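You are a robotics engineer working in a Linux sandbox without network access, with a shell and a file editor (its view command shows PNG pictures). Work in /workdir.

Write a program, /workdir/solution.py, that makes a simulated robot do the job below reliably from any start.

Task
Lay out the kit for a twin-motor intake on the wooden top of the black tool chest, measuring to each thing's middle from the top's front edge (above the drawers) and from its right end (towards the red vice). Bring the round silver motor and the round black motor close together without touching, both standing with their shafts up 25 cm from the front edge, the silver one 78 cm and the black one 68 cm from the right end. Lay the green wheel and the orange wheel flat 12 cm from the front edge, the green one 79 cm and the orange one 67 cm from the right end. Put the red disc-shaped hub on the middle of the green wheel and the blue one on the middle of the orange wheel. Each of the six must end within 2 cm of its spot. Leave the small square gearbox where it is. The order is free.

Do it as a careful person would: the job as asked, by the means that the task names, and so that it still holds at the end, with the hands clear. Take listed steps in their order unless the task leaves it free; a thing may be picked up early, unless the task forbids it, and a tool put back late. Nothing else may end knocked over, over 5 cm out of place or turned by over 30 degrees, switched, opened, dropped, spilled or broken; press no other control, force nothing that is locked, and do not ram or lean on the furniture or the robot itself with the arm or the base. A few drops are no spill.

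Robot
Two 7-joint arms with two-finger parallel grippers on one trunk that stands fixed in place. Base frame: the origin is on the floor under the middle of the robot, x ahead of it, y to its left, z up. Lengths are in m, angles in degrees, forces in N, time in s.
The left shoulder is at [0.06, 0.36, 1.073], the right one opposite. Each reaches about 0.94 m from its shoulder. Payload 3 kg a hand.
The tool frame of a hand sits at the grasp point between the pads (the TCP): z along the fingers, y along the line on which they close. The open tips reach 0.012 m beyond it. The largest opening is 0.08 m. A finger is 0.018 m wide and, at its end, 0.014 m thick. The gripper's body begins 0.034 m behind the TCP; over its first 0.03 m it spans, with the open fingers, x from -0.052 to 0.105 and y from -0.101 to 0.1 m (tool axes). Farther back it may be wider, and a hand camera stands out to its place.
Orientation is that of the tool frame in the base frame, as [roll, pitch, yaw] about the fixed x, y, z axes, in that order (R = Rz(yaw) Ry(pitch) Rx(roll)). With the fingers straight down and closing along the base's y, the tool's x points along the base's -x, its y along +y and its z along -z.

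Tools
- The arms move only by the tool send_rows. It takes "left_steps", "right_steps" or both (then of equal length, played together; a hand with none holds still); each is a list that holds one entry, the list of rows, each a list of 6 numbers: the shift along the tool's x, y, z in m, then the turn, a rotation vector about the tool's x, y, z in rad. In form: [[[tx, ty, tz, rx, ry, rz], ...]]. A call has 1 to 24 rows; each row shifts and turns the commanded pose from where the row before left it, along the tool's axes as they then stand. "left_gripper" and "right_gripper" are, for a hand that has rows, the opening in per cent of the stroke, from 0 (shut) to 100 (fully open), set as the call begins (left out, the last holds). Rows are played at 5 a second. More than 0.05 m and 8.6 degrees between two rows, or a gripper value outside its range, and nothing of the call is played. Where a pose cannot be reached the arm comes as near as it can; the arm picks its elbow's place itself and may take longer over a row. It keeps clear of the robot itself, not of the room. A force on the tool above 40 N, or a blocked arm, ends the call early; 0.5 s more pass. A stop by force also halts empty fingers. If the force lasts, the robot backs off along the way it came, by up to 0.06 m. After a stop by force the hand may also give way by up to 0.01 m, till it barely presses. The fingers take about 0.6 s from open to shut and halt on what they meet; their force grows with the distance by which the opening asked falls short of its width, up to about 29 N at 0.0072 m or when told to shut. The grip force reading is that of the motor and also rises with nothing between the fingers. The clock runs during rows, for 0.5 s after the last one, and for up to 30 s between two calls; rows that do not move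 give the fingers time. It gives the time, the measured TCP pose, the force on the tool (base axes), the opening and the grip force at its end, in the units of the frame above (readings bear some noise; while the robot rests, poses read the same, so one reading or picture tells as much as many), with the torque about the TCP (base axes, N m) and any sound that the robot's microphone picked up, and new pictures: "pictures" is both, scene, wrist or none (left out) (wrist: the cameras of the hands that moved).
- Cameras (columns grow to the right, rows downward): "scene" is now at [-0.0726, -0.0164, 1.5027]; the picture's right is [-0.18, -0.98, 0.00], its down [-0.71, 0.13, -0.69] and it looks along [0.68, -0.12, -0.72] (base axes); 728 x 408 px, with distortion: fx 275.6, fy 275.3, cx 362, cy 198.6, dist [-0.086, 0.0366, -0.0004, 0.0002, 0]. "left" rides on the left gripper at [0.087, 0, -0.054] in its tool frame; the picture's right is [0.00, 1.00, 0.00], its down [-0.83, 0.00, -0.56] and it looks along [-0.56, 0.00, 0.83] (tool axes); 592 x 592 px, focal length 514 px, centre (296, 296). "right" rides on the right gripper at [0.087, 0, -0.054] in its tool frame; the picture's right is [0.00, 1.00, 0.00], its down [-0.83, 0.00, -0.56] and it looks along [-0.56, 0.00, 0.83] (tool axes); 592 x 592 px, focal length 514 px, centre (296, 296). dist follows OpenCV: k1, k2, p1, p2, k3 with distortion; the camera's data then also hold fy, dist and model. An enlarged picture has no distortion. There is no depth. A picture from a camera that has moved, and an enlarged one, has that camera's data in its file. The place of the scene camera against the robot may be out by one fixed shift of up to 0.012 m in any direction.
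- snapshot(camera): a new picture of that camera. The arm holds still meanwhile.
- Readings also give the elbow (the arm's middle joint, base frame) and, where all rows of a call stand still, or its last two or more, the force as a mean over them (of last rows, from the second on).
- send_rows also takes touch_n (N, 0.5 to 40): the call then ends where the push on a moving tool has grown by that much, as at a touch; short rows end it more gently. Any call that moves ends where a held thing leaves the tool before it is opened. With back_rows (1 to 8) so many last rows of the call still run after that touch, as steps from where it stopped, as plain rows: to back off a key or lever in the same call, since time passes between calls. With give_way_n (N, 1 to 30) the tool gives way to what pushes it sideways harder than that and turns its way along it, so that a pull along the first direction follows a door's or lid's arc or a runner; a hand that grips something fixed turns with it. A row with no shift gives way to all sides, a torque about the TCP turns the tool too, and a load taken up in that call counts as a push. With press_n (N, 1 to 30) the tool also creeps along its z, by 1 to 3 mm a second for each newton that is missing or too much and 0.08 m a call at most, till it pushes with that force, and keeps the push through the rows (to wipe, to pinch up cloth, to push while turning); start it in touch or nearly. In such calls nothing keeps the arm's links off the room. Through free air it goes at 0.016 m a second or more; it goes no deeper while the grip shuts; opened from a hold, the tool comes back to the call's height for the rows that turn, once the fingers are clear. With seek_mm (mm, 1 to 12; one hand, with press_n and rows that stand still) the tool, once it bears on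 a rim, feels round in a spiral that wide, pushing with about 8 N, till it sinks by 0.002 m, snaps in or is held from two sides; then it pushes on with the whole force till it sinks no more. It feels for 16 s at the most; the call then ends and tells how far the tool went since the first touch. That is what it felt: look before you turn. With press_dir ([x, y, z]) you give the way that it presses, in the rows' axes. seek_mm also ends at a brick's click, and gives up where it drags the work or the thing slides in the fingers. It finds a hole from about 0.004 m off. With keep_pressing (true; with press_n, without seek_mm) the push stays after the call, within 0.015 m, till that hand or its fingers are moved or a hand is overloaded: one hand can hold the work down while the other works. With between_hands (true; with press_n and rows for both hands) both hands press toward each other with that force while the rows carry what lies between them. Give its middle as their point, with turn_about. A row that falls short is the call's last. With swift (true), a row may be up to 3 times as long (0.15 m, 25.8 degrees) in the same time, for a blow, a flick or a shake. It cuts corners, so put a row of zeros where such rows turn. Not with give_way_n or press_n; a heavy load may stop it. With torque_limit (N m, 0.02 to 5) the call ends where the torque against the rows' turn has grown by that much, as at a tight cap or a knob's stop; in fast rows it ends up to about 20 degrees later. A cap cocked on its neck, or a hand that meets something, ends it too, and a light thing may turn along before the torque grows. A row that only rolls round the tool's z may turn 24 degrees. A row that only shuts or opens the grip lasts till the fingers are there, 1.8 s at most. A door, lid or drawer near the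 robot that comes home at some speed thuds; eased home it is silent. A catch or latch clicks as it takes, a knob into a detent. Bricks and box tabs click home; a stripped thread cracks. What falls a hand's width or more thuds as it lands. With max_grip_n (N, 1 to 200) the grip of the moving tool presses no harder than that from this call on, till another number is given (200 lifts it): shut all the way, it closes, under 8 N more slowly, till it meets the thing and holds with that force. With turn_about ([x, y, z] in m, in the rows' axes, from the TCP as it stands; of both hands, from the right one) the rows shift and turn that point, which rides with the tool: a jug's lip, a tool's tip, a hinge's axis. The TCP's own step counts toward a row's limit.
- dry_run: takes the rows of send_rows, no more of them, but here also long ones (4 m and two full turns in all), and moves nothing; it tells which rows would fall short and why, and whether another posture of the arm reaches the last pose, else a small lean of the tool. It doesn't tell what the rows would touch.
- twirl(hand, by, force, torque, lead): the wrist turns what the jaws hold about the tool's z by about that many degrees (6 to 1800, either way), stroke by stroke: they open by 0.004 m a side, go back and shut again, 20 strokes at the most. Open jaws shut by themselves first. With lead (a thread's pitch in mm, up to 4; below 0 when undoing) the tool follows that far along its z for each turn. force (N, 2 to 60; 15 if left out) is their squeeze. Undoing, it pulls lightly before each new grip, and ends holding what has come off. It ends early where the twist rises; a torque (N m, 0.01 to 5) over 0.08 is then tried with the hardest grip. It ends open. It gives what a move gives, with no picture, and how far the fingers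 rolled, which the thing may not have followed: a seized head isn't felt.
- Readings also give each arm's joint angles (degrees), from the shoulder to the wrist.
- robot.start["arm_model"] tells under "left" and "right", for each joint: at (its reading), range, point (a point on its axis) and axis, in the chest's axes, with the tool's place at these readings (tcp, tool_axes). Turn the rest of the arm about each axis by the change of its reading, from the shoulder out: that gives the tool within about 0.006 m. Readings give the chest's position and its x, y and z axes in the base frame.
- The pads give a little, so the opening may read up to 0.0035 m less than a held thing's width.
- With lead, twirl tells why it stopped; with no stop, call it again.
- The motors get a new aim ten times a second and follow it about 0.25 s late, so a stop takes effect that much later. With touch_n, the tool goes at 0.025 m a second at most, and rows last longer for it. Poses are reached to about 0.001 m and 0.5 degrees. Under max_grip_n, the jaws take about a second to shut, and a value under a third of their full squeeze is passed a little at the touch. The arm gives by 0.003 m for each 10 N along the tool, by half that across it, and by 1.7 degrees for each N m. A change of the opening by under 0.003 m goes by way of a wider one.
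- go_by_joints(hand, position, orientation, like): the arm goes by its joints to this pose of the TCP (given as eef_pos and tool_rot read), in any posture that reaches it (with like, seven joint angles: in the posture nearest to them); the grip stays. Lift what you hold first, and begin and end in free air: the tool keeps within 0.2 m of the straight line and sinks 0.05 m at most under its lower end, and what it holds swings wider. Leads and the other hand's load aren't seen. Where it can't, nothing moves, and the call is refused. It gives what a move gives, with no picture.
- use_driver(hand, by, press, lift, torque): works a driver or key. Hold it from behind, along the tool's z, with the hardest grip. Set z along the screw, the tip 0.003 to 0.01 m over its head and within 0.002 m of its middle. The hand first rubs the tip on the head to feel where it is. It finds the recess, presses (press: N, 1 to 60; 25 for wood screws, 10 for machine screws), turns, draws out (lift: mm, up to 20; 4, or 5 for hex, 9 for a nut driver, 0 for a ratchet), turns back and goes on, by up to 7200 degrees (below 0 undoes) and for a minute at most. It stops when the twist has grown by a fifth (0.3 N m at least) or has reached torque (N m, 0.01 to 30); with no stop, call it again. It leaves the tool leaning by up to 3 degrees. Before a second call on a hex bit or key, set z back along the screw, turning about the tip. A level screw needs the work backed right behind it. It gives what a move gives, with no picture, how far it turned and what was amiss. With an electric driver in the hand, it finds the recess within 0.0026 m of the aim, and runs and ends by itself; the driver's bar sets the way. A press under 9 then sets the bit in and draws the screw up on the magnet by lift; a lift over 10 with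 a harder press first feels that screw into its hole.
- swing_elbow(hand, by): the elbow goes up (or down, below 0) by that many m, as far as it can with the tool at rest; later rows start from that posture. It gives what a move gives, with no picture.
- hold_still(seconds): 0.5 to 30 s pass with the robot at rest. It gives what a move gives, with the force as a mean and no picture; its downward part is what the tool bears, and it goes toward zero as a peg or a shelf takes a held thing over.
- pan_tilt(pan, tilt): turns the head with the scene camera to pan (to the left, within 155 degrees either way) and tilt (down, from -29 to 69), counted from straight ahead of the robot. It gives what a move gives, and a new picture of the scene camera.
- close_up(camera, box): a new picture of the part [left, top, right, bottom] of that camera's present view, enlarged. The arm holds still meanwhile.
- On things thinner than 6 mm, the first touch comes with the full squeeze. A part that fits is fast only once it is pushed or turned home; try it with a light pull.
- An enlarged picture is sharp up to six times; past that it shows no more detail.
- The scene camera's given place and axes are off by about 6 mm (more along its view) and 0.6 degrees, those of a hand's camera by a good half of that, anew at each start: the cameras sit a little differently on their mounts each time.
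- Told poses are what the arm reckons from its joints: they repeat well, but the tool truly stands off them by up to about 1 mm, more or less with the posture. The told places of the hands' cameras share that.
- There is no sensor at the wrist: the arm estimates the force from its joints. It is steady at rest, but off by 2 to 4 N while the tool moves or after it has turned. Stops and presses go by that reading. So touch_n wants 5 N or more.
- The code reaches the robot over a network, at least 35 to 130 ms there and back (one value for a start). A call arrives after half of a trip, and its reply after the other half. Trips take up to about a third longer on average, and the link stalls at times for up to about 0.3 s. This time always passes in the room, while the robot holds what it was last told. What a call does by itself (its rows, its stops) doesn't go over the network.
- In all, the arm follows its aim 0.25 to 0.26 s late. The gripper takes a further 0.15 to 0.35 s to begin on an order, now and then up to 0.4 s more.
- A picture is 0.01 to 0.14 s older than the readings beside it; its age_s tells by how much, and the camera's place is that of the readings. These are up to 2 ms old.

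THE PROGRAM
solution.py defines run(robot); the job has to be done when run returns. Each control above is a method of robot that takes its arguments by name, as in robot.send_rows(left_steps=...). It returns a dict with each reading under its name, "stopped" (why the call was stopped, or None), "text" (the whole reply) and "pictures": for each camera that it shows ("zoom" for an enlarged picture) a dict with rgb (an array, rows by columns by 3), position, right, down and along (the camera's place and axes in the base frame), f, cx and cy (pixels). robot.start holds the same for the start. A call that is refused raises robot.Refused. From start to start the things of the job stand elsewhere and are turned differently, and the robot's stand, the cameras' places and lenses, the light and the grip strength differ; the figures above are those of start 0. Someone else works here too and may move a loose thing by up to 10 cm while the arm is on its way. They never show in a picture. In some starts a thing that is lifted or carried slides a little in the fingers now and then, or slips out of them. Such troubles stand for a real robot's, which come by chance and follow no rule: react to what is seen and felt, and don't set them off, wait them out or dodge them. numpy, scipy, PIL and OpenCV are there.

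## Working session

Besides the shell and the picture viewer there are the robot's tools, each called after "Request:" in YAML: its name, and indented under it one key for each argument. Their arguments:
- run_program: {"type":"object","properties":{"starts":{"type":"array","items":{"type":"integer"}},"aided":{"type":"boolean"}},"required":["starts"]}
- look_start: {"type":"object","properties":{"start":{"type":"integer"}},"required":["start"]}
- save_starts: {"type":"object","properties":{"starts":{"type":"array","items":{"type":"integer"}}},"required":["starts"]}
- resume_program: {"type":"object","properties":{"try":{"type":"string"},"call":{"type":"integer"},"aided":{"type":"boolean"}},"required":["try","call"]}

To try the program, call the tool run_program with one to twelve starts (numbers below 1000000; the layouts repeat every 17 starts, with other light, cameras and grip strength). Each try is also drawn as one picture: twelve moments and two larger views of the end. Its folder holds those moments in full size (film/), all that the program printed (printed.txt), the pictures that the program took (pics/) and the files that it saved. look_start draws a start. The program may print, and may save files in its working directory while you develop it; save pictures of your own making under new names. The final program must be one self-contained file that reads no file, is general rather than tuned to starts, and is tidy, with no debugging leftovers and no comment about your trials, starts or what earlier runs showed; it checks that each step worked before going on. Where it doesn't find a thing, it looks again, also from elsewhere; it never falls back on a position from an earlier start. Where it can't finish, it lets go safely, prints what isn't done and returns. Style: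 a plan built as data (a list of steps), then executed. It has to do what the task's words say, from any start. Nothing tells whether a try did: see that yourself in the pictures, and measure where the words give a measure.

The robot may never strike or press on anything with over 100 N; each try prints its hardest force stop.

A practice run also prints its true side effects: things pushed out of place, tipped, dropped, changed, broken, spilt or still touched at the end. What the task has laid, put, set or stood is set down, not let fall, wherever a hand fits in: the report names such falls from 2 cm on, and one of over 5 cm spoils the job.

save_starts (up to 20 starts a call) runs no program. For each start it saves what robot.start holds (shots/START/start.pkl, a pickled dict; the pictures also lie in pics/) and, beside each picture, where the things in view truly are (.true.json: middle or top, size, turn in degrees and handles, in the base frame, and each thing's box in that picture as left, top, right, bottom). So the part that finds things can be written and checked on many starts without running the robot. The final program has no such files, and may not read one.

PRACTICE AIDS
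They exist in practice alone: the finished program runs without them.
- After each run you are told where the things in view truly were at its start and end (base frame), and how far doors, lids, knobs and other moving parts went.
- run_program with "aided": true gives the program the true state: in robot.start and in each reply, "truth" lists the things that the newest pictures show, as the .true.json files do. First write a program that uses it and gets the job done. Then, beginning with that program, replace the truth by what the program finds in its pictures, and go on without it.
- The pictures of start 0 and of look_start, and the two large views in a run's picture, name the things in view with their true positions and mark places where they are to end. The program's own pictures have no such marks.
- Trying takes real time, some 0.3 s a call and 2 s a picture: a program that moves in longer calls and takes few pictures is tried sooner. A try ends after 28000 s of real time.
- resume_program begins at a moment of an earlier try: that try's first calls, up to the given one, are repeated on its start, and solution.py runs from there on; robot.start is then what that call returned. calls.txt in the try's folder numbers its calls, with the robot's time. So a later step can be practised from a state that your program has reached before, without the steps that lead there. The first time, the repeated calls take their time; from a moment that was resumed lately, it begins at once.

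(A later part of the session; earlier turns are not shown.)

View /tmp/s.png

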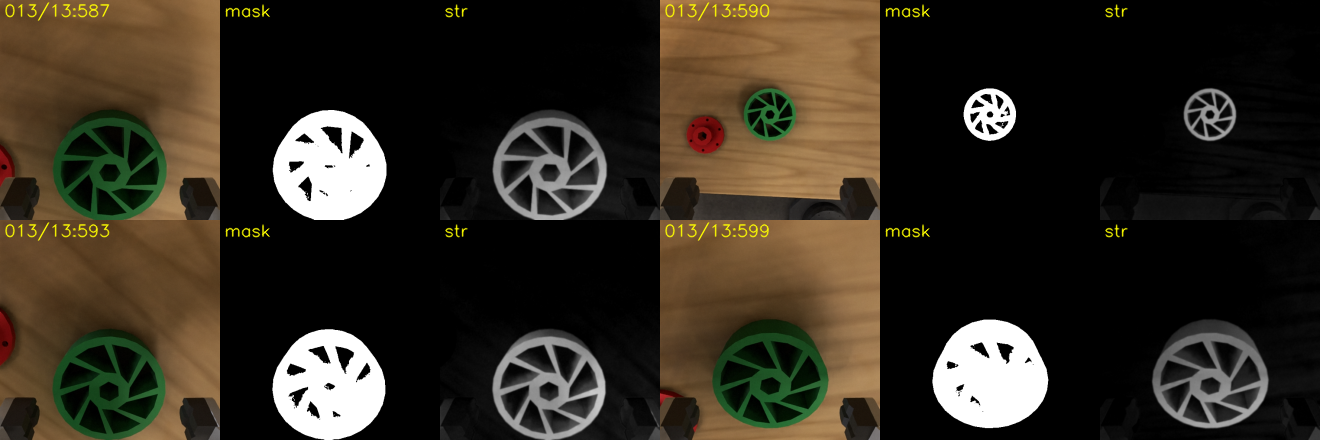

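```bash
cd /workdir && cat build.sh && wc -l src/*.py && cat src/10_head.py src/20_geometry.py src/30_arm.py
```

```text
#!/bin/bash
# ./build.sh final | dev | truth
cd /workdir; cat src/*.py > dev/sol.py; cp dev/sol.py solution.py
[ "$1" = dev ] && { cat dev/wrap.py; echo "USE_TRUTH=False"; } >> solution.py
[ "$1" = truth ] && { cat dev/wrap.py; echo "USE_TRUTH=True"; } >> solution.py
[ -n "$2" ] && cat $2 >> solution.py
python3 -c "import solution" 
   92 src/10_head.py
   83 src/20_geometry.py
  165 src/30_arm.py
  229 src/40_sight.py
   58 src/45_motors.py
  486 src/50_job.py
 1113 total
"""Lays out the kit for a twin-motor intake on the wooden top of the tool chest.

The head camera finds the top roughly. The hand cameras, calibrated on a part of the kit,
measure its front edge, its right end and the things on it. Each part is then looked at,
gripped, carried round the others, set down by touch and looked at again.

The hands work with the camera on the far side and the fingers tilted away from the robot:
that gives a longer reach and a view from straight above. Lengths are in m, angles in degrees.
"""
from collections import deque, namedtuple
from contextlib import suppress
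from dataclasses import dataclass
from itertools import product

import cv2
import numpy as np
from scipy.ndimage import gaussian_filter1d
from scipy.optimize import least_squares
from scipy.spatial.transform import Rotation


# ---------------------------------------------------------------- the job, as data

@dataclass(frozen=True)
class Shape:
    """A kind of thing, and how it is held."""
    tiers: tuple             # upright cylinders, as (radius, foot, head)
    gaps: tuple = ()         # the least and the most between fingers that hold it
    opening: float = 0.08    # of the fingers as they come and go
    tip_height: float = 0.0  # of the fingers' lowest corner above its foot
    tilts: tuple = ()        # of the hand, the best first

    @property
    def radius(self):
        return self.tiers[0][0]

    @property
    def height(self):
        return self.tiers[-1][2]


MOTOR = Shape(((0.030, 0.0, 0.066), (0.004, 0.066, 0.095)), (0.053, 0.065), 0.08, 0.038,
              (36, 42, 48, 54, 60))
WHEEL = Shape(((0.038, 0.0, 0.025),), (0.069, 0.079), 0.08, 0.002, (22, 30, 12, 38, 0))
HUB = Shape(((0.029, 0.0, 0.004), (0.0135, 0.004, 0.018)), (0.02, 0.032), 0.05, 0.0055,
            (14, 22, 6, 30, 38, 0))
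LEANING_HUB = Shape(((0.029, 0.0, 0.05),), (0.015, 0.062), 0.08, 0.0055, HUB.tilts)
GEARBOX = Shape(((0.035, 0.0, 0.046), (0.006, 0.046, 0.070)))
MOTOR_CAP = (0.0298, 0.062, 0.065)

# A spot is (from the right end, from the front edge), or the name of the part to lie on.
Kind = namedtuple("Kind", "shape colour spot")
THINGS = {
    "silver motor": Kind(MOTOR, "silver", (0.78, 0.25)),
    "black motor": Kind(MOTOR, "black", (0.68, 0.25)),
    "green wheel": Kind(WHEEL, "green", (0.79, 0.12)),
    "orange wheel": Kind(WHEEL, "orange", (0.67, 0.12)),
    "red hub": Kind(HUB, "red", "green wheel"),
    "blue hub": Kind(HUB, "blue", "orange wheel"),
    "gearbox": Kind(GEARBOX, "black", None),
}
KIT = [name for name, kind in THINGS.items() if kind.spot]
MOTORS, WHEELS, HUBS = ([name for name in KIT if THINGS[name].shape is shape]
                        for shape in (MOTOR, WHEEL, HUB))
COLOURED = WHEELS + HUBS

Step = namedtuple("Step", "action subject", defaults=[None])


def build_plan():
    """The steps of the job; each action is a method of Job."""
    plan = [Step("find_top")]
    plan += [Step("park", side) for side in ("right", "left")]
    plan += [Step("calibrate", side) for side in ("left", "right")]
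    plan += [Step("measure_edges"), Step("survey")]
    plan += [Step("lay", name) for name in KIT]
    return plan + [Step("inspect")]


ALLOWED = 0.02         # how far from its spot a part may end
CLOSE_ENOUGH = 0.009   # a part seen farther off than this is laid again
CLEAR_HEIGHT = 0.14    # of the TCP over the top, where an empty hand passes over everything
CARRY_HEIGHT = 0.016   # of a carried part over what lies under it
TOUCH_N = 7
TOP_SIZE = (1.48, 0.62)
TOP_THICKNESS = 0.03


class Trouble(Exception):
    """A step didn't work out."""


# ---------------------------------------------------------------- geometry

UP = np.array([0.0, 0.0, 1.0])
Pose = namedtuple("Pose", "point axes")


def unit(vector):
    return vector / np.linalg.norm(vector, axis=-1, keepdims=True)


def apart(a, b):
    """Distance as seen from above."""
    return np.linalg.norm(np.asarray(a)[..., :2] - np.asarray(b)[..., :2], axis=-1)


def level(heading):
    """The level unit vector with that heading."""
    return np.array([np.cos(np.radians(heading)), np.sin(np.radians(heading)), 0.0])


def heading_of(vector):
    return float(np.degrees(np.arctan2(vector[1], vector[0])))


def turned(rotation_vector):
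    return Rotation.from_rotvec(rotation_vector).as_matrix()


def raised(pose, by):
    return Pose(pose.point + by * UP, pose.axes)


def at_height(pose, z):
    return raised(pose, z - pose.point[2])


def blend(a, b, share):
    """The pose that lies that share of the way from a to b."""
    turn = Rotation.from_matrix(a.axes.T @ b.axes).as_rotvec()
    return Pose(a.point + share * (b.point - a.point), a.axes @ turned(share * turn))


def poses_between(a, b, spacing=0.016):
    """Poses from a to b, so close that no point of the hand moves much more than the spacing."""
    way = apart(a.point, b.point) + 0.1 * Rotation.from_matrix(a.axes.T @ b.axes).magnitude()
    return (blend(a, b, share) for share in np.linspace(0, 1, 2 + int(way / spacing)))


def tool_axes(heading, tilt):
    """Fingers tilted from straight down towards the heading, the camera on that side."""
    sin, cos = np.sin(np.radians(tilt)), np.cos(np.radians(tilt))
    x, z = cos * level(heading) + sin * UP, sin * level(heading) - cos * UP
    return np.column_stack([x, np.cross(z, x), z])


def tip_drop(axes):
    """How far the fingers' lowest corner lies under the TCP."""
    return 0.012 * abs(axes[2, 2]) + 0.009 * abs(axes[2, 0])


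@dataclass
class Top:
    """The wooden top: its front right corner and the heading from its front to its back."""
    corner: np.ndarray
    facing: float

    @property
    def z(self):
        return self.corner[2]

    def point(self, from_right, from_front):
        return self.corner + from_right * level(self.facing + 90) + from_front * level(self.facing)

    def measure(self, points):
        offset = points - self.corner
        return offset @ level(self.facing + 90), offset @ level(self.facing)

    def holds(self, points, margin):
        along, depth = self.measure(points)
        return ((margin < along) & (along < TOP_SIZE[0] - margin)
                & (margin < depth) & (depth < TOP_SIZE[1] - margin))


# ---------------------------------------------------------------- the arms

CAMERA_POINT = np.array([0.087, 0.0, -0.054])
CAMERA_AXES = np.column_stack([[0, 1, 0], unit(np.array([-0.827, 0, -0.562])),
                               unit(np.array([-0.562, 0, 0.827]))])
WRIST_BEHIND, WRIST_ASIDE = 0.207, 0.088   # the wrist's place from the TCP
WRIST_SPAN = (0.25, 0.714)                 # its usable distance from the shoulder
STILL = [0.0] * 6


def box_points(low, high, spacing=0.011):
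    """Points on the faces of a box."""
    ticks = [np.linspace(a, b, int(np.ceil((b - a) / spacing)) + 1) for a, b in zip(low, high)]
    points = np.stack(np.meshgrid(*ticks), -1).reshape(-1, 3)
    return points[(np.isclose(points, low) | np.isclose(points, high)).any(axis=1)]


HAND_BODY = np.vstack([box_points((-0.052, -0.101, -0.11), (0.04, 0.101, -0.034)),
                       box_points((0.04, -0.03, -0.09), (0.11, 0.03, -0.034)),
                       box_points((-0.05, -0.05, -0.24), (0.05, 0.05, -0.11), 0.02)])
FINGER = np.vstack([box_points((-0.009, 0.0, -0.01), (0.009, 0.015, 0.012), 0.008),
                    box_points((-0.011, 0.0, -0.034), (0.011, 0.026, -0.012), 0.008)])
WRIST_UNDERSIDE = np.array([radius * level(heading) - 0.062 * UP
                            for radius in (0.025, 0.05, 0.075, 0.1)
                            for heading in range(0, 360, 15)])


def rows_along(start, poses, pace):
    """The rows that lead from the start through the poses, at most pace long each."""
    rows = []
    for goal in poses:
        shift = goal.point - start.point
        turn = Rotation.from_matrix(start.axes.T @ goal.axes).as_rotvec()
        count = int(max(np.linalg.norm(shift) / pace,
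                        np.linalg.norm(turn) / min(0.13, 4 * pace)) + 0.9999)
        for row in range(count):
            axes = start.axes @ turned(turn * row / count)
            rows.append((np.concatenate([axes.T @ shift, turn]) / count).tolist())
        start = goal
    return rows


class Arm:
    """One arm with its gripper and its camera."""

    def __init__(self, robot, side, readings):
        self.robot, self.side, self.readings = robot, side, readings
        self.outward = 1 if side == "left" else -1
        self.shoulder = (np.array(robot.start["chest position"])
                         + robot.start["arm_model"][side]["point"][0])
        self.camera_error = np.zeros(6)
        self.parked = False

    @property
    def pose(self):
        angles = self.readings[f"{self.side}_tool_rot"]
        return Pose(np.array(self.readings[f"{self.side}_eef_pos"]),
                    Rotation.from_euler("xyz", angles, degrees=True).as_matrix())

    @property
    def gap(self):
        return self.readings[f"{self.side}_finger_gap"]

    def bearing(self, point):
        return heading_of(point - self.shoulder)

    def wrist(self, pose):
        along = pose.axes[:, 2]
        out = pose.point - WRIST_BEHIND * along - self.shoulder
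        return self.shoulder + out - WRIST_ASIDE * unit(out - (out @ along) * along)

    def spare_reach(self, pose):
        """How far the pose lies within the arm's reach; below 0 if it is too far or too near."""
        span = np.linalg.norm(self.wrist(pose) - self.shoulder)
        return min(span - WRIST_SPAN[0], WRIST_SPAN[1] - span)

    def bulk(self, pose, opening):
        """Points all over the hand and under the wrist."""
        finger = FINGER + [0, opening / 2, 0]
        hand = np.vstack([HAND_BODY, finger, finger * [1, -1, 1]])
        return np.vstack([pose.point + hand @ pose.axes.T, self.wrist(pose) + WRIST_UNDERSIDE])

    def viewpoint(self, target, height, lean=0, turn=0):
        """The pose in reach that best aims the camera at the target, from that height over it.

        The view leans away from the shoulder by lean and is turned outward by turn.
        """
        bearing = self.bearing(target)
        for more in (0, 5, -5, 10, -10, 15, -15, 20, -20, 25, -25, 30, -30, 35, 40, 45, 50):
            for share in (1, 0.7, 0.4):
                back = height * np.tan(np.radians(np.clip(lean + more, -35, 55)))
                eye = target + height * UP - back * level(bearing)
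                along = unit(target - eye)
                right = unit(np.cross(along, level(bearing + self.outward * turn * share)))
                axes = np.column_stack([right, np.cross(along, right), along]) @ CAMERA_AXES.T
                pose = Pose(eye - axes @ CAMERA_POINT, axes)
                if self.spare_reach(pose) > 0.01:
                    return pose
        raise Trouble(f"the {self.side} camera can't be brought to look there")

    def play(self, rows, **options):
        """Plays the rows. Gives why they were stopped, or None."""
        self.parked = False
        for first in range(0, len(rows), 24):
            steps = {f"{self.side}_steps": [rows[first:first + 24]]}
            reply = self.robot.send_rows(**steps, **options)
            self.readings.update(reply)
            if reply["stopped"]:
                return reply["stopped"]
        return None

    def move(self, poses, pace=0.035, **options):
        """Goes through the poses along straight lines, and has to get there."""
        stopped = self.play(rows_along(self.pose, poses, pace) + [STILL] * 2, **options)
        if stopped or np.linalg.norm(self.pose.point - poses[-1].point) > 0.015:
            raise Trouble(f"the {self.side} hand didn't get there ({stopped or 'out of reach'})")

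    def feel_towards(self, pose):
        """Goes slowly towards the pose till the hand meets something. Gives the way left."""
        for _ in range(4):
            before = self.pose.point
            stopped = self.play(rows_along(self.pose, [pose], 0.004), touch_n=TOUCH_N)
            if not stopped or np.linalg.norm(self.pose.point - before) < 0.0015:
                break
        return self.pose.point[2] - pose.point[2]

    def swing(self, goal):
        """Goes to the goal on an arc round the shoulder."""
        def rotated(pose, by):
            spin = turned(np.radians(by) * UP)
            return Pose(self.shoulder + spin @ (pose.point - self.shoulder), spin @ pose.axes)

        start = self.pose
        arc = self.bearing(goal.point) - self.bearing(start.point)
        shares = np.linspace(0, 1, 2 + int(abs(arc) / 15))[1:]
        self.move([rotated(blend(start, rotated(goal, -arc), s), s * arc) for s in shares])

    def rise(self, z):
        """Goes up to that height, drawing in as far as the reach asks for."""
        start = self.pose
        if start.point[2] > z - 0.005:
            return
        goal = at_height(start, z)
        while np.linalg.norm(self.wrist(goal) - self.shoulder) > WRIST_SPAN[1]:
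            goal = Pose(goal.point - 0.003 * level(self.bearing(goal.point)), goal.axes)
        self.move([goal], 0.02)

    def fold_to(self, pose):
        """Goes to the pose by its joints, elbow up and wrist flipped."""
        angles = Rotation.from_matrix(pose.axes).as_euler("xyz", degrees=True)
        like = [-self.outward * self.bearing(pose.point), -40, 0, 135, 0, 50, -180]
        reply = self.robot.go_by_joints(hand=self.side, position=pose.point.tolist(),
                                        orientation=angles.tolist(), like=like)
        self.readings.update(reply)
        if reply["stopped"]:
            raise Trouble(f"the {self.side} arm was stopped: {reply['stopped']}")

    def set_fingers(self, opening):
        self.play([STILL], **{f"{self.side}_gripper": min(100.0, opening / 0.08 * 100)})

    def view(self):
        picture = self.robot.snapshot(camera=self.side)["pictures"][self.side]
        return View(picture, self.camera_error, self.gap)
```

```bash
cd /workdir && cat src/40_sight.py src/45_motors.py
```

```text
# ---------------------------------------------------------------- pictures

# share: how much of the thing's outline was seen; rays: through it, in the camera's axes
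Sighting = namedtuple("Sighting", "foot share rays leaning", defaults=[1.0, None, False])

# The channel in which a colour outshines the wood, and the one in which it falls behind.
CHANNELS = {"green": (1, 0), "orange": (0, 2), "red": (0, 1), "blue": (2, 0), "grey": (2, 0)}
USUAL_WOOD = np.array([0.27, -0.46, 4.8], np.float32)
SPOKES = np.array([level(heading) for heading in range(0, 360, 4)])


class View:
    """A picture with its camera. Colours are log ratios, taken against those of the wood."""

    def __init__(self, picture, error=np.zeros(6), finger_gap=None):
        self.picture = picture
        self.eye, self.axes = self.placed(error)
        self.f = picture["f"]
        self.lens = np.array([[self.f, 0, picture["cx"] - 0.5],
                              [0, picture.get("fy", self.f), picture["cy"] - 0.5], [0, 0, 1]])
        self.distortion = np.array(picture.get("dist", np.zeros(5)), float)
        rgb = cv2.GaussianBlur(picture["rgb"].astype(np.float32), (0, 0), 0.9) + 6
        tone = np.log(np.dstack([rgb[..., 0] / rgb[..., 1], rgb[..., 2] / rgb[..., 1], rgb[..., 1]]))
        wooden = (np.abs(tone - USUAL_WOOD) < [0.2, 0.22, 0.9]).all(axis=2)
        wood = np.median(tone[wooden], axis=0) if wooden.mean() > 0.02 else USUAL_WOOD
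        self.red, self.blue, self.light = cv2.split(tone - wood)
        self.balanced = rgb / np.exp(wood[2] + np.array([wood[0], 0, wood[1]], np.float32))
        self.free = self.unhidden(finger_gap)

    def placed(self, error):
        """The camera's place and axes, put right by its error (a shift and a turn)."""
        axes = np.column_stack([self.picture[key] for key in ("right", "down", "along")])
        return self.picture["position"] + axes @ error[:3], axes @ turned(error[3:])

    def unhidden(self, finger_gap):
        """The pixels that lie clear of the picture's border and of the hand's own fingers."""
        free = np.zeros(self.light.shape, np.uint8)
        free[3:-3, 3:-3] = 1
        if finger_gap is not None:
            finger = box_points((-0.013, finger_gap / 2 - 0.005, -0.034),
                                (0.014, finger_gap / 2 + 0.03, 0.016), 1)
            for side in (1, -1):
                seen = (finger * [1, side, 1] - CAMERA_POINT) @ CAMERA_AXES @ self.lens.T
                corners = (seen[:, :2] / seen[:, 2:]).astype(np.int32)
                cv2.fillConvexPoly(free, cv2.convexHull(corners), 0)
        return free.astype(bool)

    def mask(self, colour):
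        red, blue, light = self.red, self.blue, self.light
        return {
            "wood": lambda: (np.abs(red) < 0.14) & (np.abs(blue + 0.03) < 0.18) & (light > -1.1),
            "grey": lambda: (blue - red > 0.3) & (np.abs(red + 0.22) < 0.22) & (blue < 0.7)
                            & (blue > 0.15),
            "green": lambda: (red < -0.55) & (blue < 0.3),
            "orange": lambda: (red > 0.25) & (blue < -0.1) & (red - blue > 0.6),
            "red": lambda: (red > 0.7) & (blue > 0.02),
            "blue": lambda: (red < -0.45) & (blue > 0.65),
        }[colour]().astype(np.uint8)

    def strength(self, colour):
        """How much of the colour each pixel has: none on wood, be it lit or in shadow."""
        more, less = CHANNELS[colour]
        return np.maximum(self.balanced[..., more] - self.balanced[..., less], 0)

    def rays(self, pixels):
        """The directions in the room through these pixels."""
        pixels = np.asarray(pixels, float).reshape(-1, 1, 2)
        flat = cv2.undistortPoints(pixels, self.lens, self.distortion)[:, 0]
        return np.column_stack([flat, np.ones(len(flat))]) @ self.axes.T

    def onto(self, pixels, z):
        """Where the pixels lie on the level plane at that height."""
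        return self.behind(self.eye + self.rays(pixels), z)

    def behind(self, points, z):
        """What the points hide of the level plane at that height."""
        rays = points - self.eye
        return self.eye + rays * (z - self.eye[2]) / np.minimum(rays[..., 2:], -1e-3)

    def sample(self, image, points):
        """What an image of this view holds at a grid of points in the room; NaN where hidden."""
        seen = (points - self.eye) @ self.axes @ self.lens.T
        pixels = np.clip(seen[..., :2] / np.maximum(seen[..., 2:], 1e-3), -9, 9999)
        shown = np.where(self.free, image, np.nan).astype(np.float32)
        return cv2.remap(shown, pixels.astype(np.float32), None, cv2.INTER_LINEAR,
                         borderMode=cv2.BORDER_REPLICATE)

    def outlines(self, mask, most):
        """The unhidden outline pixels of the largest patches of a mask."""
        contours = cv2.findContours(mask, cv2.RETR_EXTERNAL, cv2.CHAIN_APPROX_NONE)[0]
        contours = sorted(contours, key=lambda contour: -cv2.contourArea(cv2.convexHull(contour)))
        largest = [contour[:, 0] for contour in contours[:most]]
        unhidden = [pixels[self.free[pixels[:, 1], pixels[:, 0]]] for pixels in largest]
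        return [pixels for pixels in unhidden if len(pixels) >= 20]


def rings(middle, radii):
    return middle + np.array(radii)[:, None, None] * SPOKES


def misses(eye, rays, tier, foot):
    """By how much each ray passes outside a cylinder of a thing at foot (one place, or many)."""
    radius, low, high = tier
    slope = rays[:, :2] / rays[:, 2:]
    foot = np.asarray(foot)[..., None, :]
    at_foot = eye[:2] + slope * (foot[..., 2:] - eye[2]) - foot[..., :2]
    nearest = np.clip(-(at_foot * slope).sum(-1) / ((slope ** 2).sum(-1) + 1e-12), low, high)
    return np.linalg.norm(at_foot + slope * nearest[..., None], axis=-1) - radius


def edge_misses(eye, rays, tier, foot):
    """By how much each ray misses the cylinder's outline or its upper rim, whichever is nearer."""
    radius, _, high = tier
    outline, rim = misses(eye, rays, tier, foot), misses(eye, rays, (radius, high, high), foot)
    return np.where(np.abs(rim) < np.abs(outline), rim, outline)


def guess_foot(view, outline, tier, z=None):
    """Where a cylinder with this outline stands at height z; without z its size tells how far."""
    radius, low, high = tier
    rays = unit(view.rays(outline[::1 + len(outline) // 120]))
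    middle = unit(rays.mean(axis=0))
    if rays[:, 2].max() > -0.1:
        return None
    if z is None:
        distance = 2 * radius / np.linalg.norm(rays[:, None] - rays, axis=-1).max()
    else:
        distance = (z + (low + high) / 2 - view.eye[2]) / middle[2]
    ticks = np.linspace(-radius, radius, 25)
    trials = (view.eye + distance * middle - (low + high) / 2 * UP
              + np.stack(np.meshgrid(ticks, ticks, [0.0]), -1).reshape(-1, 3))
    return trials[np.minimum(np.abs(misses(view.eye, rays, tier, trials)), 0.005).sum(1).argmin()]


def fit_rim(view, strength, tier, foot, free_height=False):
    """Fits a cylinder near foot to where the strength of its colour drops, all round it."""
    radius, low, high = tier
    free_axes = np.eye(3)[:3 if free_height else 2]
    for reach in (0.007, 0.004, 0.003):
        pixel = np.linalg.norm(foot - view.eye) / view.f
        rim = foot + radius * SPOKES
        rim[:, 2] += np.where(((rim - view.eye) * SPOKES).sum(axis=1) > 0, high, low)
        steps = np.arange(-reach - 0.003, reach + 0.003, 0.0001)
        profiles = view.sample(strength, rim[:, None] + steps[:, None] * SPOKES[:, None])
        shown = np.isfinite(profiles).all(axis=1)
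        if shown.sum() < 20:
            return None
        smooth = gaussian_filter1d(profiles[shown], 5, axis=1)
        edge = 30 + np.gradient(smooth, axis=1)[:, 30:-30].argmin(axis=1)
        inside, outside = (smooth[np.arange(len(edge)), edge + by] for by in (-22, 22))
        sharp = (inside > 0.06) & (inside - outside > np.maximum(0.05, 0.4 * inside))
        if sharp.sum() < 20:
            return None
        rays = (rim[shown] + steps[edge, None] * SPOKES[shown])[sharp] - view.eye
        slack = max(0.001, 1.3 * pixel)
        fit = least_squares(
            lambda shift: edge_misses(view.eye, rays, tier, foot + shift @ free_axes),
            np.zeros(len(free_axes)), loss="cauchy", f_scale=reach / 4, x_scale=0.01, gtol=1e-12)
        foot = foot + fit.x @ free_axes
    fits = np.abs(fit.fun) < slack
    return Sighting(foot, fits.sum() / len(SPOKES), rays[fits] @ view.axes)


def find_coloured(view, name, z=None):
    """The best sighting of a wheel or hub that lies flat at height z (or at any), or None."""
    shape, colour, _ = THINGS[name]
    guesses = [guess_foot(view, outline, shape.tiers[0], z)
               for outline in view.outlines(view.mask(colour), 3)]
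    fits = [fit_rim(view, view.strength(colour), shape.tiers[0], guess, z is None)
            for guess in guesses if guess is not None]
    return max((fit for fit in fits if fit and fit.share >= 0.5),
               key=lambda fit: fit.share, default=None)


def find_leaning(view, name, z):
    """A sighting of a hub in any posture on the plane at z, seen whole and from above, or None."""
    mask = view.mask(THINGS[name].colour)
    for outline in view.outlines(mask, 1):
        points = view.onto(outline, z + HUB.height)
        (x, y), radius = cv2.minEnclosingCircle(1000 * points[:, :2].astype(np.float32))
        middle = np.array([x / 1000, y / 1000, z + HUB.height])
        filled = view.sample(mask, rings(middle, (0.014, 0.02, 0.026, 0.034))).mean()
        if (abs(radius / 1000 - HUB.radius) < 0.005 and filled > 0.3
                and apart(middle, view.eye) < 0.6 * (view.eye[2] - z)):
            return Sighting(middle - HUB.height * UP, leaning=True)
    return None


def fit_camera(sightings, shape):
    """From (view, sighting) pairs of one part: the camera's error, the part's foot, the misfit."""
    usual = np.array([0.003, 0.003, 0.005, 0.006, 0.006, 0.006, 0.0003])

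    def residuals(unknowns):
        error, swell, foot = unknowns[:6], unknowns[6], unknowns[7:]
        parts = [0.0001 * unknowns[:7] / usual]
        for view, (_, _, rays, _) in sightings:
            eye, axes = view.placed(error)
            miss = edge_misses(eye, rays @ axes.T, shape.tiers[0], foot)
            parts.append((miss - swell) / np.sqrt(len(rays)))
        return np.concatenate(parts)

    fit = least_squares(residuals, np.concatenate([np.zeros(7), sightings[0][1].foot]),
                        x_scale=0.001, gtol=1e-14)
    return fit.x[:6], fit.x[7:], np.linalg.norm(fit.fun) / np.sqrt(len(sightings))


def find_edge(view, near, outward, spread, slack=0.0015):
    """The straight edge of the wood, near a point on it, that faces within spread of outward.

    Gives the points on it and the heading that it faces, or None.
    """
    wood = cv2.morphologyEx(cv2.medianBlur(view.mask("wood"), 5), cv2.MORPH_OPEN,
                            np.ones((5, 5), np.uint8))
    edges = []
    for outline in view.outlines(wood, 1):
        outline = outline[apart(view.onto(outline, near[2]), near) < 0.5]
        if len(outline) < 100:
            continue
        upper = view.onto(outline, near[2])
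        lower = view.onto(outline, near[2] - TOP_THICKNESS) + TOP_THICKNESS * UP
        for heading in np.arange(outward - spread, outward + spread, 0.25):
            side_shows = (upper - view.eye) @ level(heading) < 0
            points = np.where(side_shows[:, None], lower, upper)
            out = points @ level(heading)
            edges.append((points[np.abs(out - np.sort(out)[-20]) < slack], heading))
    return max((edge for edge in edges if len(edge[0]) >= 100),
               key=lambda edge: len(edge[0]), default=None)


def grey_discs(view, top):
    """The middles of the grey patches over the top that are about as large as a motor's cap."""
    cell = 0.002
    along, depth = np.meshgrid(*(np.arange(0, size, cell) for size in TOP_SIZE))
    points = top.point(along[..., None], depth[..., None]) + MOTOR_CAP[1] * UP
    grey = (np.nan_to_num(2 * view.sample(view.mask("grey"), points) - 1)
            * top.holds(view.behind(points, top.z), 0))
    ticks = cell * np.arange(-20, 21)
    outside = np.hypot(*np.meshgrid(ticks, ticks)) - MOTOR.radius
    disc, ring = outside < -0.002, np.abs(outside - 0.006) < 0.004
    score = cv2.filter2D(grey, -1, 0.7 * disc / disc.sum() - 0.3 * ring / ring.sum())
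    found = []
    while len(found) < 5 and score.max() > 0.45:
        found.append(points[np.unravel_index(score.argmax(), score.shape)])
        score[apart(points, found[-1]) < 0.045] = 0
    return found


def brightness(view, points, percentile, needed=0.4):
    """How light the points are; NaN unless the needed share of them shows."""
    light = view.sample(view.light, points)
    return np.nanpercentile(light, percentile) if np.isfinite(light).mean() > needed else np.nan


def is_gearbox(view, foot):
    """Whether the thing at foot is dark on top and has a red band."""
    band = view.sample(view.red > 0.35, rings(foot + 0.02 * UP, np.arange(0.018, 0.04, 0.001)))
    darker = (brightness(view, rings(foot, (0.055, 0.065)), 40)
              - brightness(view, rings(foot + GEARBOX.tiers[0][2] * UP, (0.012, 0.017)), 50))
    return (band > 0.5).any(axis=0).mean() > 0.15 and darker > 0.4


def motor_colour(view, top, foot):
    """The colour of a motor, by how its side mirrors the wood; None if the view doesn't tell."""
    towards = level(heading_of(view.eye - foot))
    too_steep = apart(foot, view.eye) - MOTOR.radius < 0.31 * (view.eye[2] - foot[2])
    if too_steep or not top.holds(foot + 0.07 * towards, 0.01):
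        return None
    facing = SPOKES @ towards
    side = rings(foot + np.arange(0.005, 0.052, 0.002)[:, None, None] * UP, [MOTOR.radius])
    wood = rings(foot, (0.04, 0.05, 0.06, 0.07))
    darker = (brightness(view, wood[:, facing > 0.17], 30)
              - brightness(view, side[:, facing > 0.64], 20, needed=0.9))
    return "black" if darker > 0.8 else "silver" if darker < 0.5 else None


def find_metal(view, top):
    """Sightings of the standing motors, by their grey end caps, and of the gearbox (or None)."""
    motors, gearbox = [], None
    for middle in grey_discs(view, top):
        foot = view.behind(middle, top.z + 0.036) - 0.036 * UP
        if is_gearbox(view, foot):
            gearbox = gearbox or Sighting(foot)
        else:
            motors.append(fit_rim(view, view.strength("grey"), MOTOR_CAP, middle - MOTOR_CAP[1] * UP))
    return [motor for motor in motors if motor and motor.share >= 0.45], gearbox
```

```bash
cd /workdir && cat src/50_job.py | head -420
```

```text
# ---------------------------------------------------------------- doing the job

Transfer = namedtuple("Transfer", "arm pick place")
TURNS = range(-24, 150, 12)   # of a gripping hand, outward from its arm
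CALIBRATION_VIEWS = ((0.36, 0, 0, 0.0), (0.24, 0, -25, 0.04), (0.24, -25, 0, 0.0),
                     (0.25, 20, 0, 0.0), (0.24, 0, 30, -0.04), (0.24, 0, 75, 0.0))


class Job:
    """What is known of the top and the things on it, and the actions of the plan."""

    def __init__(self, robot):
        self.robot = robot
        readings = dict(robot.start)
        self.arms = {side: Arm(robot, side, readings) for side in ("left", "right")}
        self.top = None
        self.where = {}       # the middle of each thing's foot, as last seen
        self.leaning = {}     # whether it was leaning then
        self.heights = []     # of the top, as measured by each hand
        self.tried = []       # the holds tried so far, so that a new try differs from them
        self.inspections = 0

    # ---- getting about

    def nearest_arm(self, point):
        return min(self.arms.values(), key=lambda arm: apart(arm.shoulder, point))

    def park(self, side):
        """Takes an arm up and aside, clear of the work and of the other arm."""
        arm = self.arms[side]
        if arm.parked:
            return
        arm.rise(self.top.z + CLEAR_HEIGHT)
        arm.rise(self.top.z + CLEAR_HEIGHT + 0.06)
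        for aside, out in ((30, 0.44), (45, 0.5), (20, 0.55)):
            bearing = self.top.facing + aside * arm.outward
            point = np.append((arm.shoulder + out * level(bearing))[:2], self.top.z + 0.28)
            with suppress(self.robot.Refused):
                arm.fold_to(Pose(point, tool_axes(bearing, 30)))
                arm.parked = True
                return
        raise Trouble(f"the {side} arm can't be taken aside")

    def travel(self, arm, pose):
        """Takes an empty hand to a pose over the top and opens it; the other arm makes way."""
        for side in self.arms:
            if side != arm.side:
                self.park(side)
        arm.rise(self.top.z + CLEAR_HEIGHT)
        arm.swing(pose)
        if arm.gap < 0.078:
            arm.set_fingers(0.08)

    def look_at(self, target, height, lean=0, turn=0, arm=None):
        arm = arm or self.nearest_arm(target)
        self.travel(arm, arm.viewpoint(np.append(target[:2], self.top.z), height, lean, turn))
        return arm.view()

    # ---- measuring the top

    def find_top(self):
        """Finds the coloured parts with the head camera, and by them the top's height and front."""
        ahead = self.robot.start["head pan, tilt"][0]
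        for pan, tilt in ((0, 35), (25, 30), (-25, 30), (0, 50), (55, 35), (-55, 35)):
            view = View(self.robot.pan_tilt(pan=ahead + pan, tilt=tilt)["pictures"]["scene"])
            feet = {}
            for name in COLOURED:
                if len(feet) < 2 and (foot := self.find_from_head(view, name)) is not None:
                    feet[name] = foot
            if not feet:
                continue
            middle = np.mean(list(feet.values()), axis=0)
            edge = find_edge(view, middle, heading_of(view.eye - middle), 60, 0.008)
            if edge:
                self.where = feet
                self.top = Top(edge[0].mean(axis=0), edge[1] % 360 - 180)
                return
        raise Trouble("the head camera doesn't show the top with the kit on it")

    def find_from_head(self, view, name):
        """The foot of a coloured part, from an enlarged picture of each patch of its colour."""
        for outline in view.outlines(view.mask(THINGS[name].colour), 4):
            if not 0.03 < np.ptp(outline[:, 0]) / view.f < 0.2:
                continue
            corner = np.clip(outline.mean(axis=0) - [64, 36], 0,
                             np.array(view.light.shape[::-1]) - [128, 72]).astype(int)
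            box = corner.tolist() + (corner + [128, 72]).tolist()
            zoom = View(self.robot.close_up(camera="scene", box=box)["pictures"]["zoom"])
            seen = find_coloured(zoom, name)
            if seen and seen.share >= 0.85 and apart(seen.foot, view.eye) < 1.2:
                return seen.foot
        return None

    def calibrate(self, side):
        """Finds how a hand's camera sits, and the top's height, from several views of one part."""
        arm = self.arms[side]
        nearest_first = sorted((name for name in COLOURED if name in self.where),
                               key=lambda name: apart(self.where[name], arm.shoulder))
        for name in nearest_first[:1] * 2 + nearest_first:
            sightings = []
            for height, lean, turn, aside in CALIBRATION_VIEWS:
                target = self.where[name] + aside * level(arm.bearing(self.where[name]) + 90)
                view = self.look_at(target, height, lean, turn, arm)
                seen = find_coloured(view, name)
                if seen:
                    self.where[name] = seen.foot
                    sightings.append((view, seen))
                    if not self.heights and seen.share >= 0.9:
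                        self.top.corner[2] = seen.foot[2]
            if len(sightings) >= len(CALIBRATION_VIEWS) - 1:
                error, foot, misfit = fit_camera(sightings, THINGS[name].shape)
                if misfit < 0.0008:
                    arm.camera_error = error
                    self.heights.append(foot[2])
                    self.top.corner[2] = np.mean(self.heights)
                    return
        raise Trouble(f"the views of the {side} camera don't agree")

    def measure_edges(self):
        """Follows the front edge to the right, looking from above, till the right end shows."""
        along = np.mean([self.top.measure(foot)[0] for foot in self.where.values()])
        front = []
        for _ in range(9):
            target = self.top.point(along, 0.08)
            view = self.look_at(target, 0.38, arm=self.arms["right"])
            along -= 0.17
            edge = find_edge(view, target, self.top.facing + 180, 8)
            if edge:
                front.append(edge[0])
            end = find_edge(view, target, self.top.facing - 90, 8)
            if edge and end:
                break
        else:
            raise Trouble("the top's right end wasn't found")
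        points = np.vstack(front)
        middle = points.mean(axis=0)
        inward = np.append(np.linalg.eigh(np.cov(points[:, :2].T))[1][:, 0], 0.0)
        if np.std(points @ inward) > 0.003:
            raise Trouble("the views of the front edge don't agree")
        line = Top(middle, heading_of(inward * np.sign(inward @ level(self.top.facing))))
        self.top = Top(line.point(np.median(line.measure(end[0])[0]), 0), line.facing)

    # ---- finding the things

    def note(self, view):
        """Takes down where the things in a hand's view are. Gives the sightings by name."""
        seen = {}

        def take_down(name, sighting):
            if name and sighting and self.top.holds(sighting.foot, 0):
                seen[name] = sighting
                self.where[name], self.leaning[name] = sighting.foot, sighting.leaning

        for name in WHEELS:
            take_down(name, find_coloured(view, name, self.top.z))
        for name in HUBS:
            take_down(name, self.find_hub(view, name))
        motors, gearbox = find_metal(view, self.top)
        take_down("gearbox", gearbox)
        for motor in sorted(motors, key=lambda motor: motor.share):
            take_down(self.which_motor(view, motor), motor)
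        return seen

    def find_hub(self, view, name):
        """A sighting of a hub: flat on a wheel, flat on the top or leaning. Or None."""
        def to_wheel(sighting):
            return min((apart(self.where[wheel], sighting.foot) - WHEEL.radius
                        for wheel in WHEELS if wheel in self.where), default=1)

        high = find_coloured(view, name, self.top.z + WHEEL.height)
        if high and to_wheel(high) < 0:
            return high
        low = find_coloured(view, name, self.top.z)
        if low and to_wheel(low) > HUB.radius:
            return low
        return find_leaning(view, name, self.top.z)

    def which_motor(self, view, sighting):
        """The motor known to stand there, else the one of its colour, else the only one missing."""
        for name in MOTORS:
            if name in self.where and apart(self.where[name], sighting.foot) < 0.025:
                return name
        colour = motor_colour(view, self.top, sighting.foot)
        names = [name for name in MOTORS
                 if (THINGS[name].colour == colour if colour else name not in self.where)]
        return names[0] if len(names) == 1 and sighting.share >= 0.65 else None

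    def shape(self, name):
        return LEANING_HUB if self.leaning.get(name) else THINGS[name].shape

    def sweep(self, wanted):
        """Looks over the top, at several slants, till the wanted things have been seen."""
        for name in wanted:
            self.where.pop(name, None)
        for height, lean, depth in ((0.42, 22, 0.23), (0.36, 0, 0.14), (0.36, 25, 0.42)):
            for along in (0.38, 0.62, 0.84, 1.08, 1.3, 0.16):
                target = self.top.point(along, depth)
                if apart(target, self.nearest_arm(target).shoulder) < 1.15:
                    self.note(self.look_at(target, height, lean))
                if all(name in self.where for name in wanted):
                    return
        raise Trouble("not found: " + ", ".join(name for name in wanted if name not in self.where))

    def survey(self):
        self.sweep(THINGS)

    def locate(self, name):
        """Looks at a part from close by; if it is gone, from farther off and then everywhere."""
        for _ in range(3):
            if name in self.where:
                aim = self.where[name]
                seen = self.note(self.look_at(aim, 0.3)).get(name)
                if seen and seen.share >= 0.7 and apart(seen.foot, aim) < 0.05:
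                    return
                if seen or name in self.note(self.look_at(aim, 0.4, 30)):
                    continue
            self.sweep([name])
        raise Trouble(f"no clear view of the {name}")

    def spot(self, name):
        """Where the part's foot has to go."""
        spot = THINGS[name].spot
        if isinstance(spot, str):
            return self.where.get(spot, self.spot(spot)) + WHEEL.height * UP
        return self.top.point(*spot)

    def off_spot(self, name):
        if name not in self.where:
            return np.inf
        return np.linalg.norm(self.where[name] - self.spot(name))

    # ---- planning a transfer

    def room(self, points, ignored):
        """The least distance from the points to a thing on the top."""
        gaps = [0.1]
        for name, foot in self.where.items():
            if name != ignored:
                aside, above = apart(points, foot), points[:, 2] - foot[2]
                for radius, _, head in self.shape(name).tiers:
                    gaps.append(np.maximum(aside - max(radius, 0.008), above - head).min())
        return min(gaps)

    def best_hold(self, arm, name, foot, tilt, wished_turn=0):
        """The best (cost, pose, turn) of a hand that holds the part at foot with that tilt."""
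        shape = self.shape(name)
        best = (np.inf, None, 0)
        for turn in sorted(TURNS, key=lambda turn: abs(turn - wished_turn)):
            axes = tool_axes(arm.bearing(foot) + arm.outward * turn, tilt)
            pose = Pose(foot + (shape.tip_height + tip_drop(axes)) * UP, axes)
            spare = min(arm.spare_reach(pose), arm.spare_reach(self.over(pose)))
            cost = abs(turn - wished_turn) / 30 + 200 * max(0.0, 0.015 - spare)
            if cost < best[0] and spare > 0:
                room = self.room(arm.bulk(pose, shape.opening), name)
                cost += 400 * max(0.0, 0.016 - room)
                cost += 2 * sum(apart(pose.point, point) < 0.01 and np.allclose(axes, tried, atol=0.3)
                                for point, tried in self.tried)
                if room > 0.002 and cost < best[0]:
                    best = (cost, pose, turn)
        return best

    def over(self, pose):
        return at_height(pose, self.top.z + CLEAR_HEIGHT)

    def plan_transfer(self, name, goal):
        """The best arm and poses for taking the part to the goal, or None."""
        best = (np.inf, None)
        for arm in self.arms.values():
            far = 5 * (apart(arm.shoulder, self.where[name]) + apart(arm.shoulder, goal))
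            for rank, tilt in enumerate(self.shape(name).tilts):
                if far + rank / 2 < best[0]:
                    pick_cost, pick, turn = self.best_hold(arm, name, self.where[name], tilt)
                    place_cost, place, _ = self.best_hold(arm, name, goal, tilt, turn)
                    cost = far + rank / 2 + pick_cost + place_cost
                    if cost < best[0]:
                        best = (cost, Transfer(arm, pick, place))
        return best[1]

    def plan_route(self, name, arm, pick, place):
        """Poses that lift the held part and take it over its goal, round other things if there
        is such a way. It stays low, so that it can't fall far, and rises only where it has to."""
        shape = self.shape(name)
        hang = shape.tip_height + tip_drop(pick.axes)
        low = self.top.z + hang + CARRY_HEIGHT
        margin = min(0.05, self.top.measure(pick.point)[1] - 0.002)

        def room_at(pose):
            if arm.spare_reach(pose) < -0.004 or not self.top.holds(pose.point, margin):
                return -1.0
            may_slide = CARRY_HEIGHT if pose.point[2] < low + 0.003 else 0.0
            underside = rings(pose.point - (hang + may_slide) * UP, [shape.radius / 2, shape.radius])
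            return self.room(np.vstack([arm.bulk(pose, shape.gaps[1]), *underside]), name)

        def kept_low(way):
            route = []
            for leg in zip(way, way[1:]):
                lowered = [at_height(pose, low) for pose in leg]
                route += lowered if min(map(room_at, lowered)) > 0.015 else leg
            return route

        half = (place.point - pick.point) / 2
        ticks = np.arange(-0.175, 0.176, 0.025)
        detours = sorted((np.array([x, y, 0.0]) for x in ticks for y in ticks), key=lambda detour:
                         apart(detour, half) + apart(detour, -half) + 0.1 * np.linalg.norm(detour))
        levels = (0.0, HUB.height, WHEEL.height, WHEEL.height + HUB.height, MOTOR.height)
        for extra, berth in product(levels, (0.015, 0.008)):
            z = max(pick.point[2] + CARRY_HEIGHT, place.point[2] + CARRY_HEIGHT, low + extra)
            start, end = at_height(pick, z), at_height(place, z)
            wanted = min(berth, room_at(start) - 0.002, room_at(end) - 0.002)
            if wanted < -0.002:
                continue
            for detour, axes in product(detours, (blend(start, end, 0.5).axes, pick.axes, place.axes)):
                via = Pose((start.point + end.point) / 2 + detour, axes)
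                if all(room_at(pose) >= wanted
                       for goal in (end, start) for pose in poses_between(via, goal)):
                    return kept_low([*poses_between(start, via), *poses_between(via, end)])
        return [start, end]

    # ---- moving a part

    def approach(self, name, goal):
        """Brings the open fingers just over the part, till a last look shows it under them."""
        shape = self.shape(name)
        for _ in range(4):
            transfer = self.plan_transfer(name, goal)
            if not transfer:
                raise Trouble(f"no hand can take the {name} there")
            arm, pick, place = transfer
            expected = self.where[name]
            self.tried.append(pick)
            self.travel(arm, self.over(pick))
            arm.move([raised(pick, shape.height - shape.tip_height + 0.018)], 0.012, touch_n=15)
            if shape is LEANING_HUB:
                return transfer
            seen = self.note(arm.view()).get(name)
            if seen and apart(seen.foot, expected) < 0.006:
                pick = Pose(pick.point + seen.foot - expected, pick.axes)
                if self.room(arm.bulk(pick, shape.opening), name) > 0:
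                    return Transfer(arm, pick, place)
            self.locate(name)
        raise Trouble(f"the {name} isn't where it was seen")

    def grip(self, name, arm, pick):
        shape = self.shape(name)
        if shape.opening < 0.08:
            arm.set_fingers(shape.opening)
        if shape is WHEEL:
            arm.move([raised(pick, shape.height + 0.003)], 0.004)
        short = arm.feel_towards(pick)
        if short > 0.005:
            raise Trouble(f"the fingers came down on something at the {name}")
        if arm.readings["stopped"]:
            arm.move([raised(arm.pose, 0.0012)], 0.004)
        arm.set_fingers(0)
        if not shape.gaps[0] < arm.gap < shape.gaps[1]:
            raise Trouble(f"the fingers didn't close on the {name}")

    def let_go(self, arm, opening=0.08):
        """Sets down what the hand may hold, opens it and takes it straight up."""
        if 0.003 < arm.gap < 0.079 and arm.readings[f"{arm.side}_grasp_force"] > 3:
            pose = arm.pose
            arm.feel_towards(at_height(pose, self.top.z + tip_drop(pose.axes) - 0.002))
            arm.set_fingers(max(opening, arm.gap + 0.01))
        if arm.pose.point[2] < self.top.z + CLEAR_HEIGHT - 0.03:
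            arm.move([raised(arm.pose, 0.03)], 0.006)
        arm.rise(self.top.z + CLEAR_HEIGHT)

    def carry(self, name, goal):
        """Takes a part to the goal and sets it down there. The hand ends empty, come what may."""
        shape = self.shape(name)
        arm, pick, place = self.approach(name, goal)
        try:
            self.grip(name, arm, pick)
            route = self.plan_route(name, arm, pick, place)
            for poses, pace in ((route[:1], 0.008), (route[1:], 0.016)):
                arm.move(poses, pace)
                if not shape.gaps[0] < arm.gap < shape.gaps[1]:
                    raise Trouble(f"the {name} slipped from the fingers")
        finally:
            self.where[name] = np.append(arm.pose.point[:2], self.top.z)
            self.let_go(arm, shape.opening)

    def free_place(self, name):
        """The nearest place for the part that is clear of all spots and other things, or None."""
        taken = [self.spot(other) for other in KIT if other != name]
        taken += [foot for other, foot in self.where.items() if other != name]
        places = [self.top.point(along, depth) for along in np.arange(0.2, 1.3, 0.04)
                  for depth in np.arange(0.08, 0.3, 0.04)]
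        places = sorted((place for place in places if apart(taken, place).min() > 0.14),
                        key=lambda place: apart(place, self.where[name]))
        return next((place for place in places[:15] if self.plan_transfer(name, place)), None)

    def next_place(self, name):
        """Where the part can go now: to its spot, or aside if it leans. None if no hand can."""
        if self.leaning[name]:
            return self.free_place(name)
        return self.spot(name) if self.plan_transfer(name, self.spot(name)) else None

    def next_move(self, name):
        """The part to move next so that this one gets to its spot, and where it has to go."""
        def gap(part, foot, other):
            return apart(self.where[other], foot) - self.shape(part).radius - self.shape(other).radius

        def lying_on(part):
            return [hub for hub in HUBS
                    if part in WHEELS and hub in self.where and gap(part, self.where[part], hub) < 0]

        others = [other for other in KIT
                  if other in self.where and other not in (name, THINGS[name].spot)]
        in_the_way = lying_on(name) + [other for other in others
                                       if gap(name, self.spot(name), other) < 0.01]
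        if not in_the_way:
            if (place := self.next_place(name)) is not None:
                return name, place
            for other in sorted(others, key=self.off_spot, reverse=True):
                foot = self.where.pop(other)
                if self.next_place(name) is not None:
                    in_the_way.append(other)
                self.where[other] = foot
        for other in in_the_way:
```

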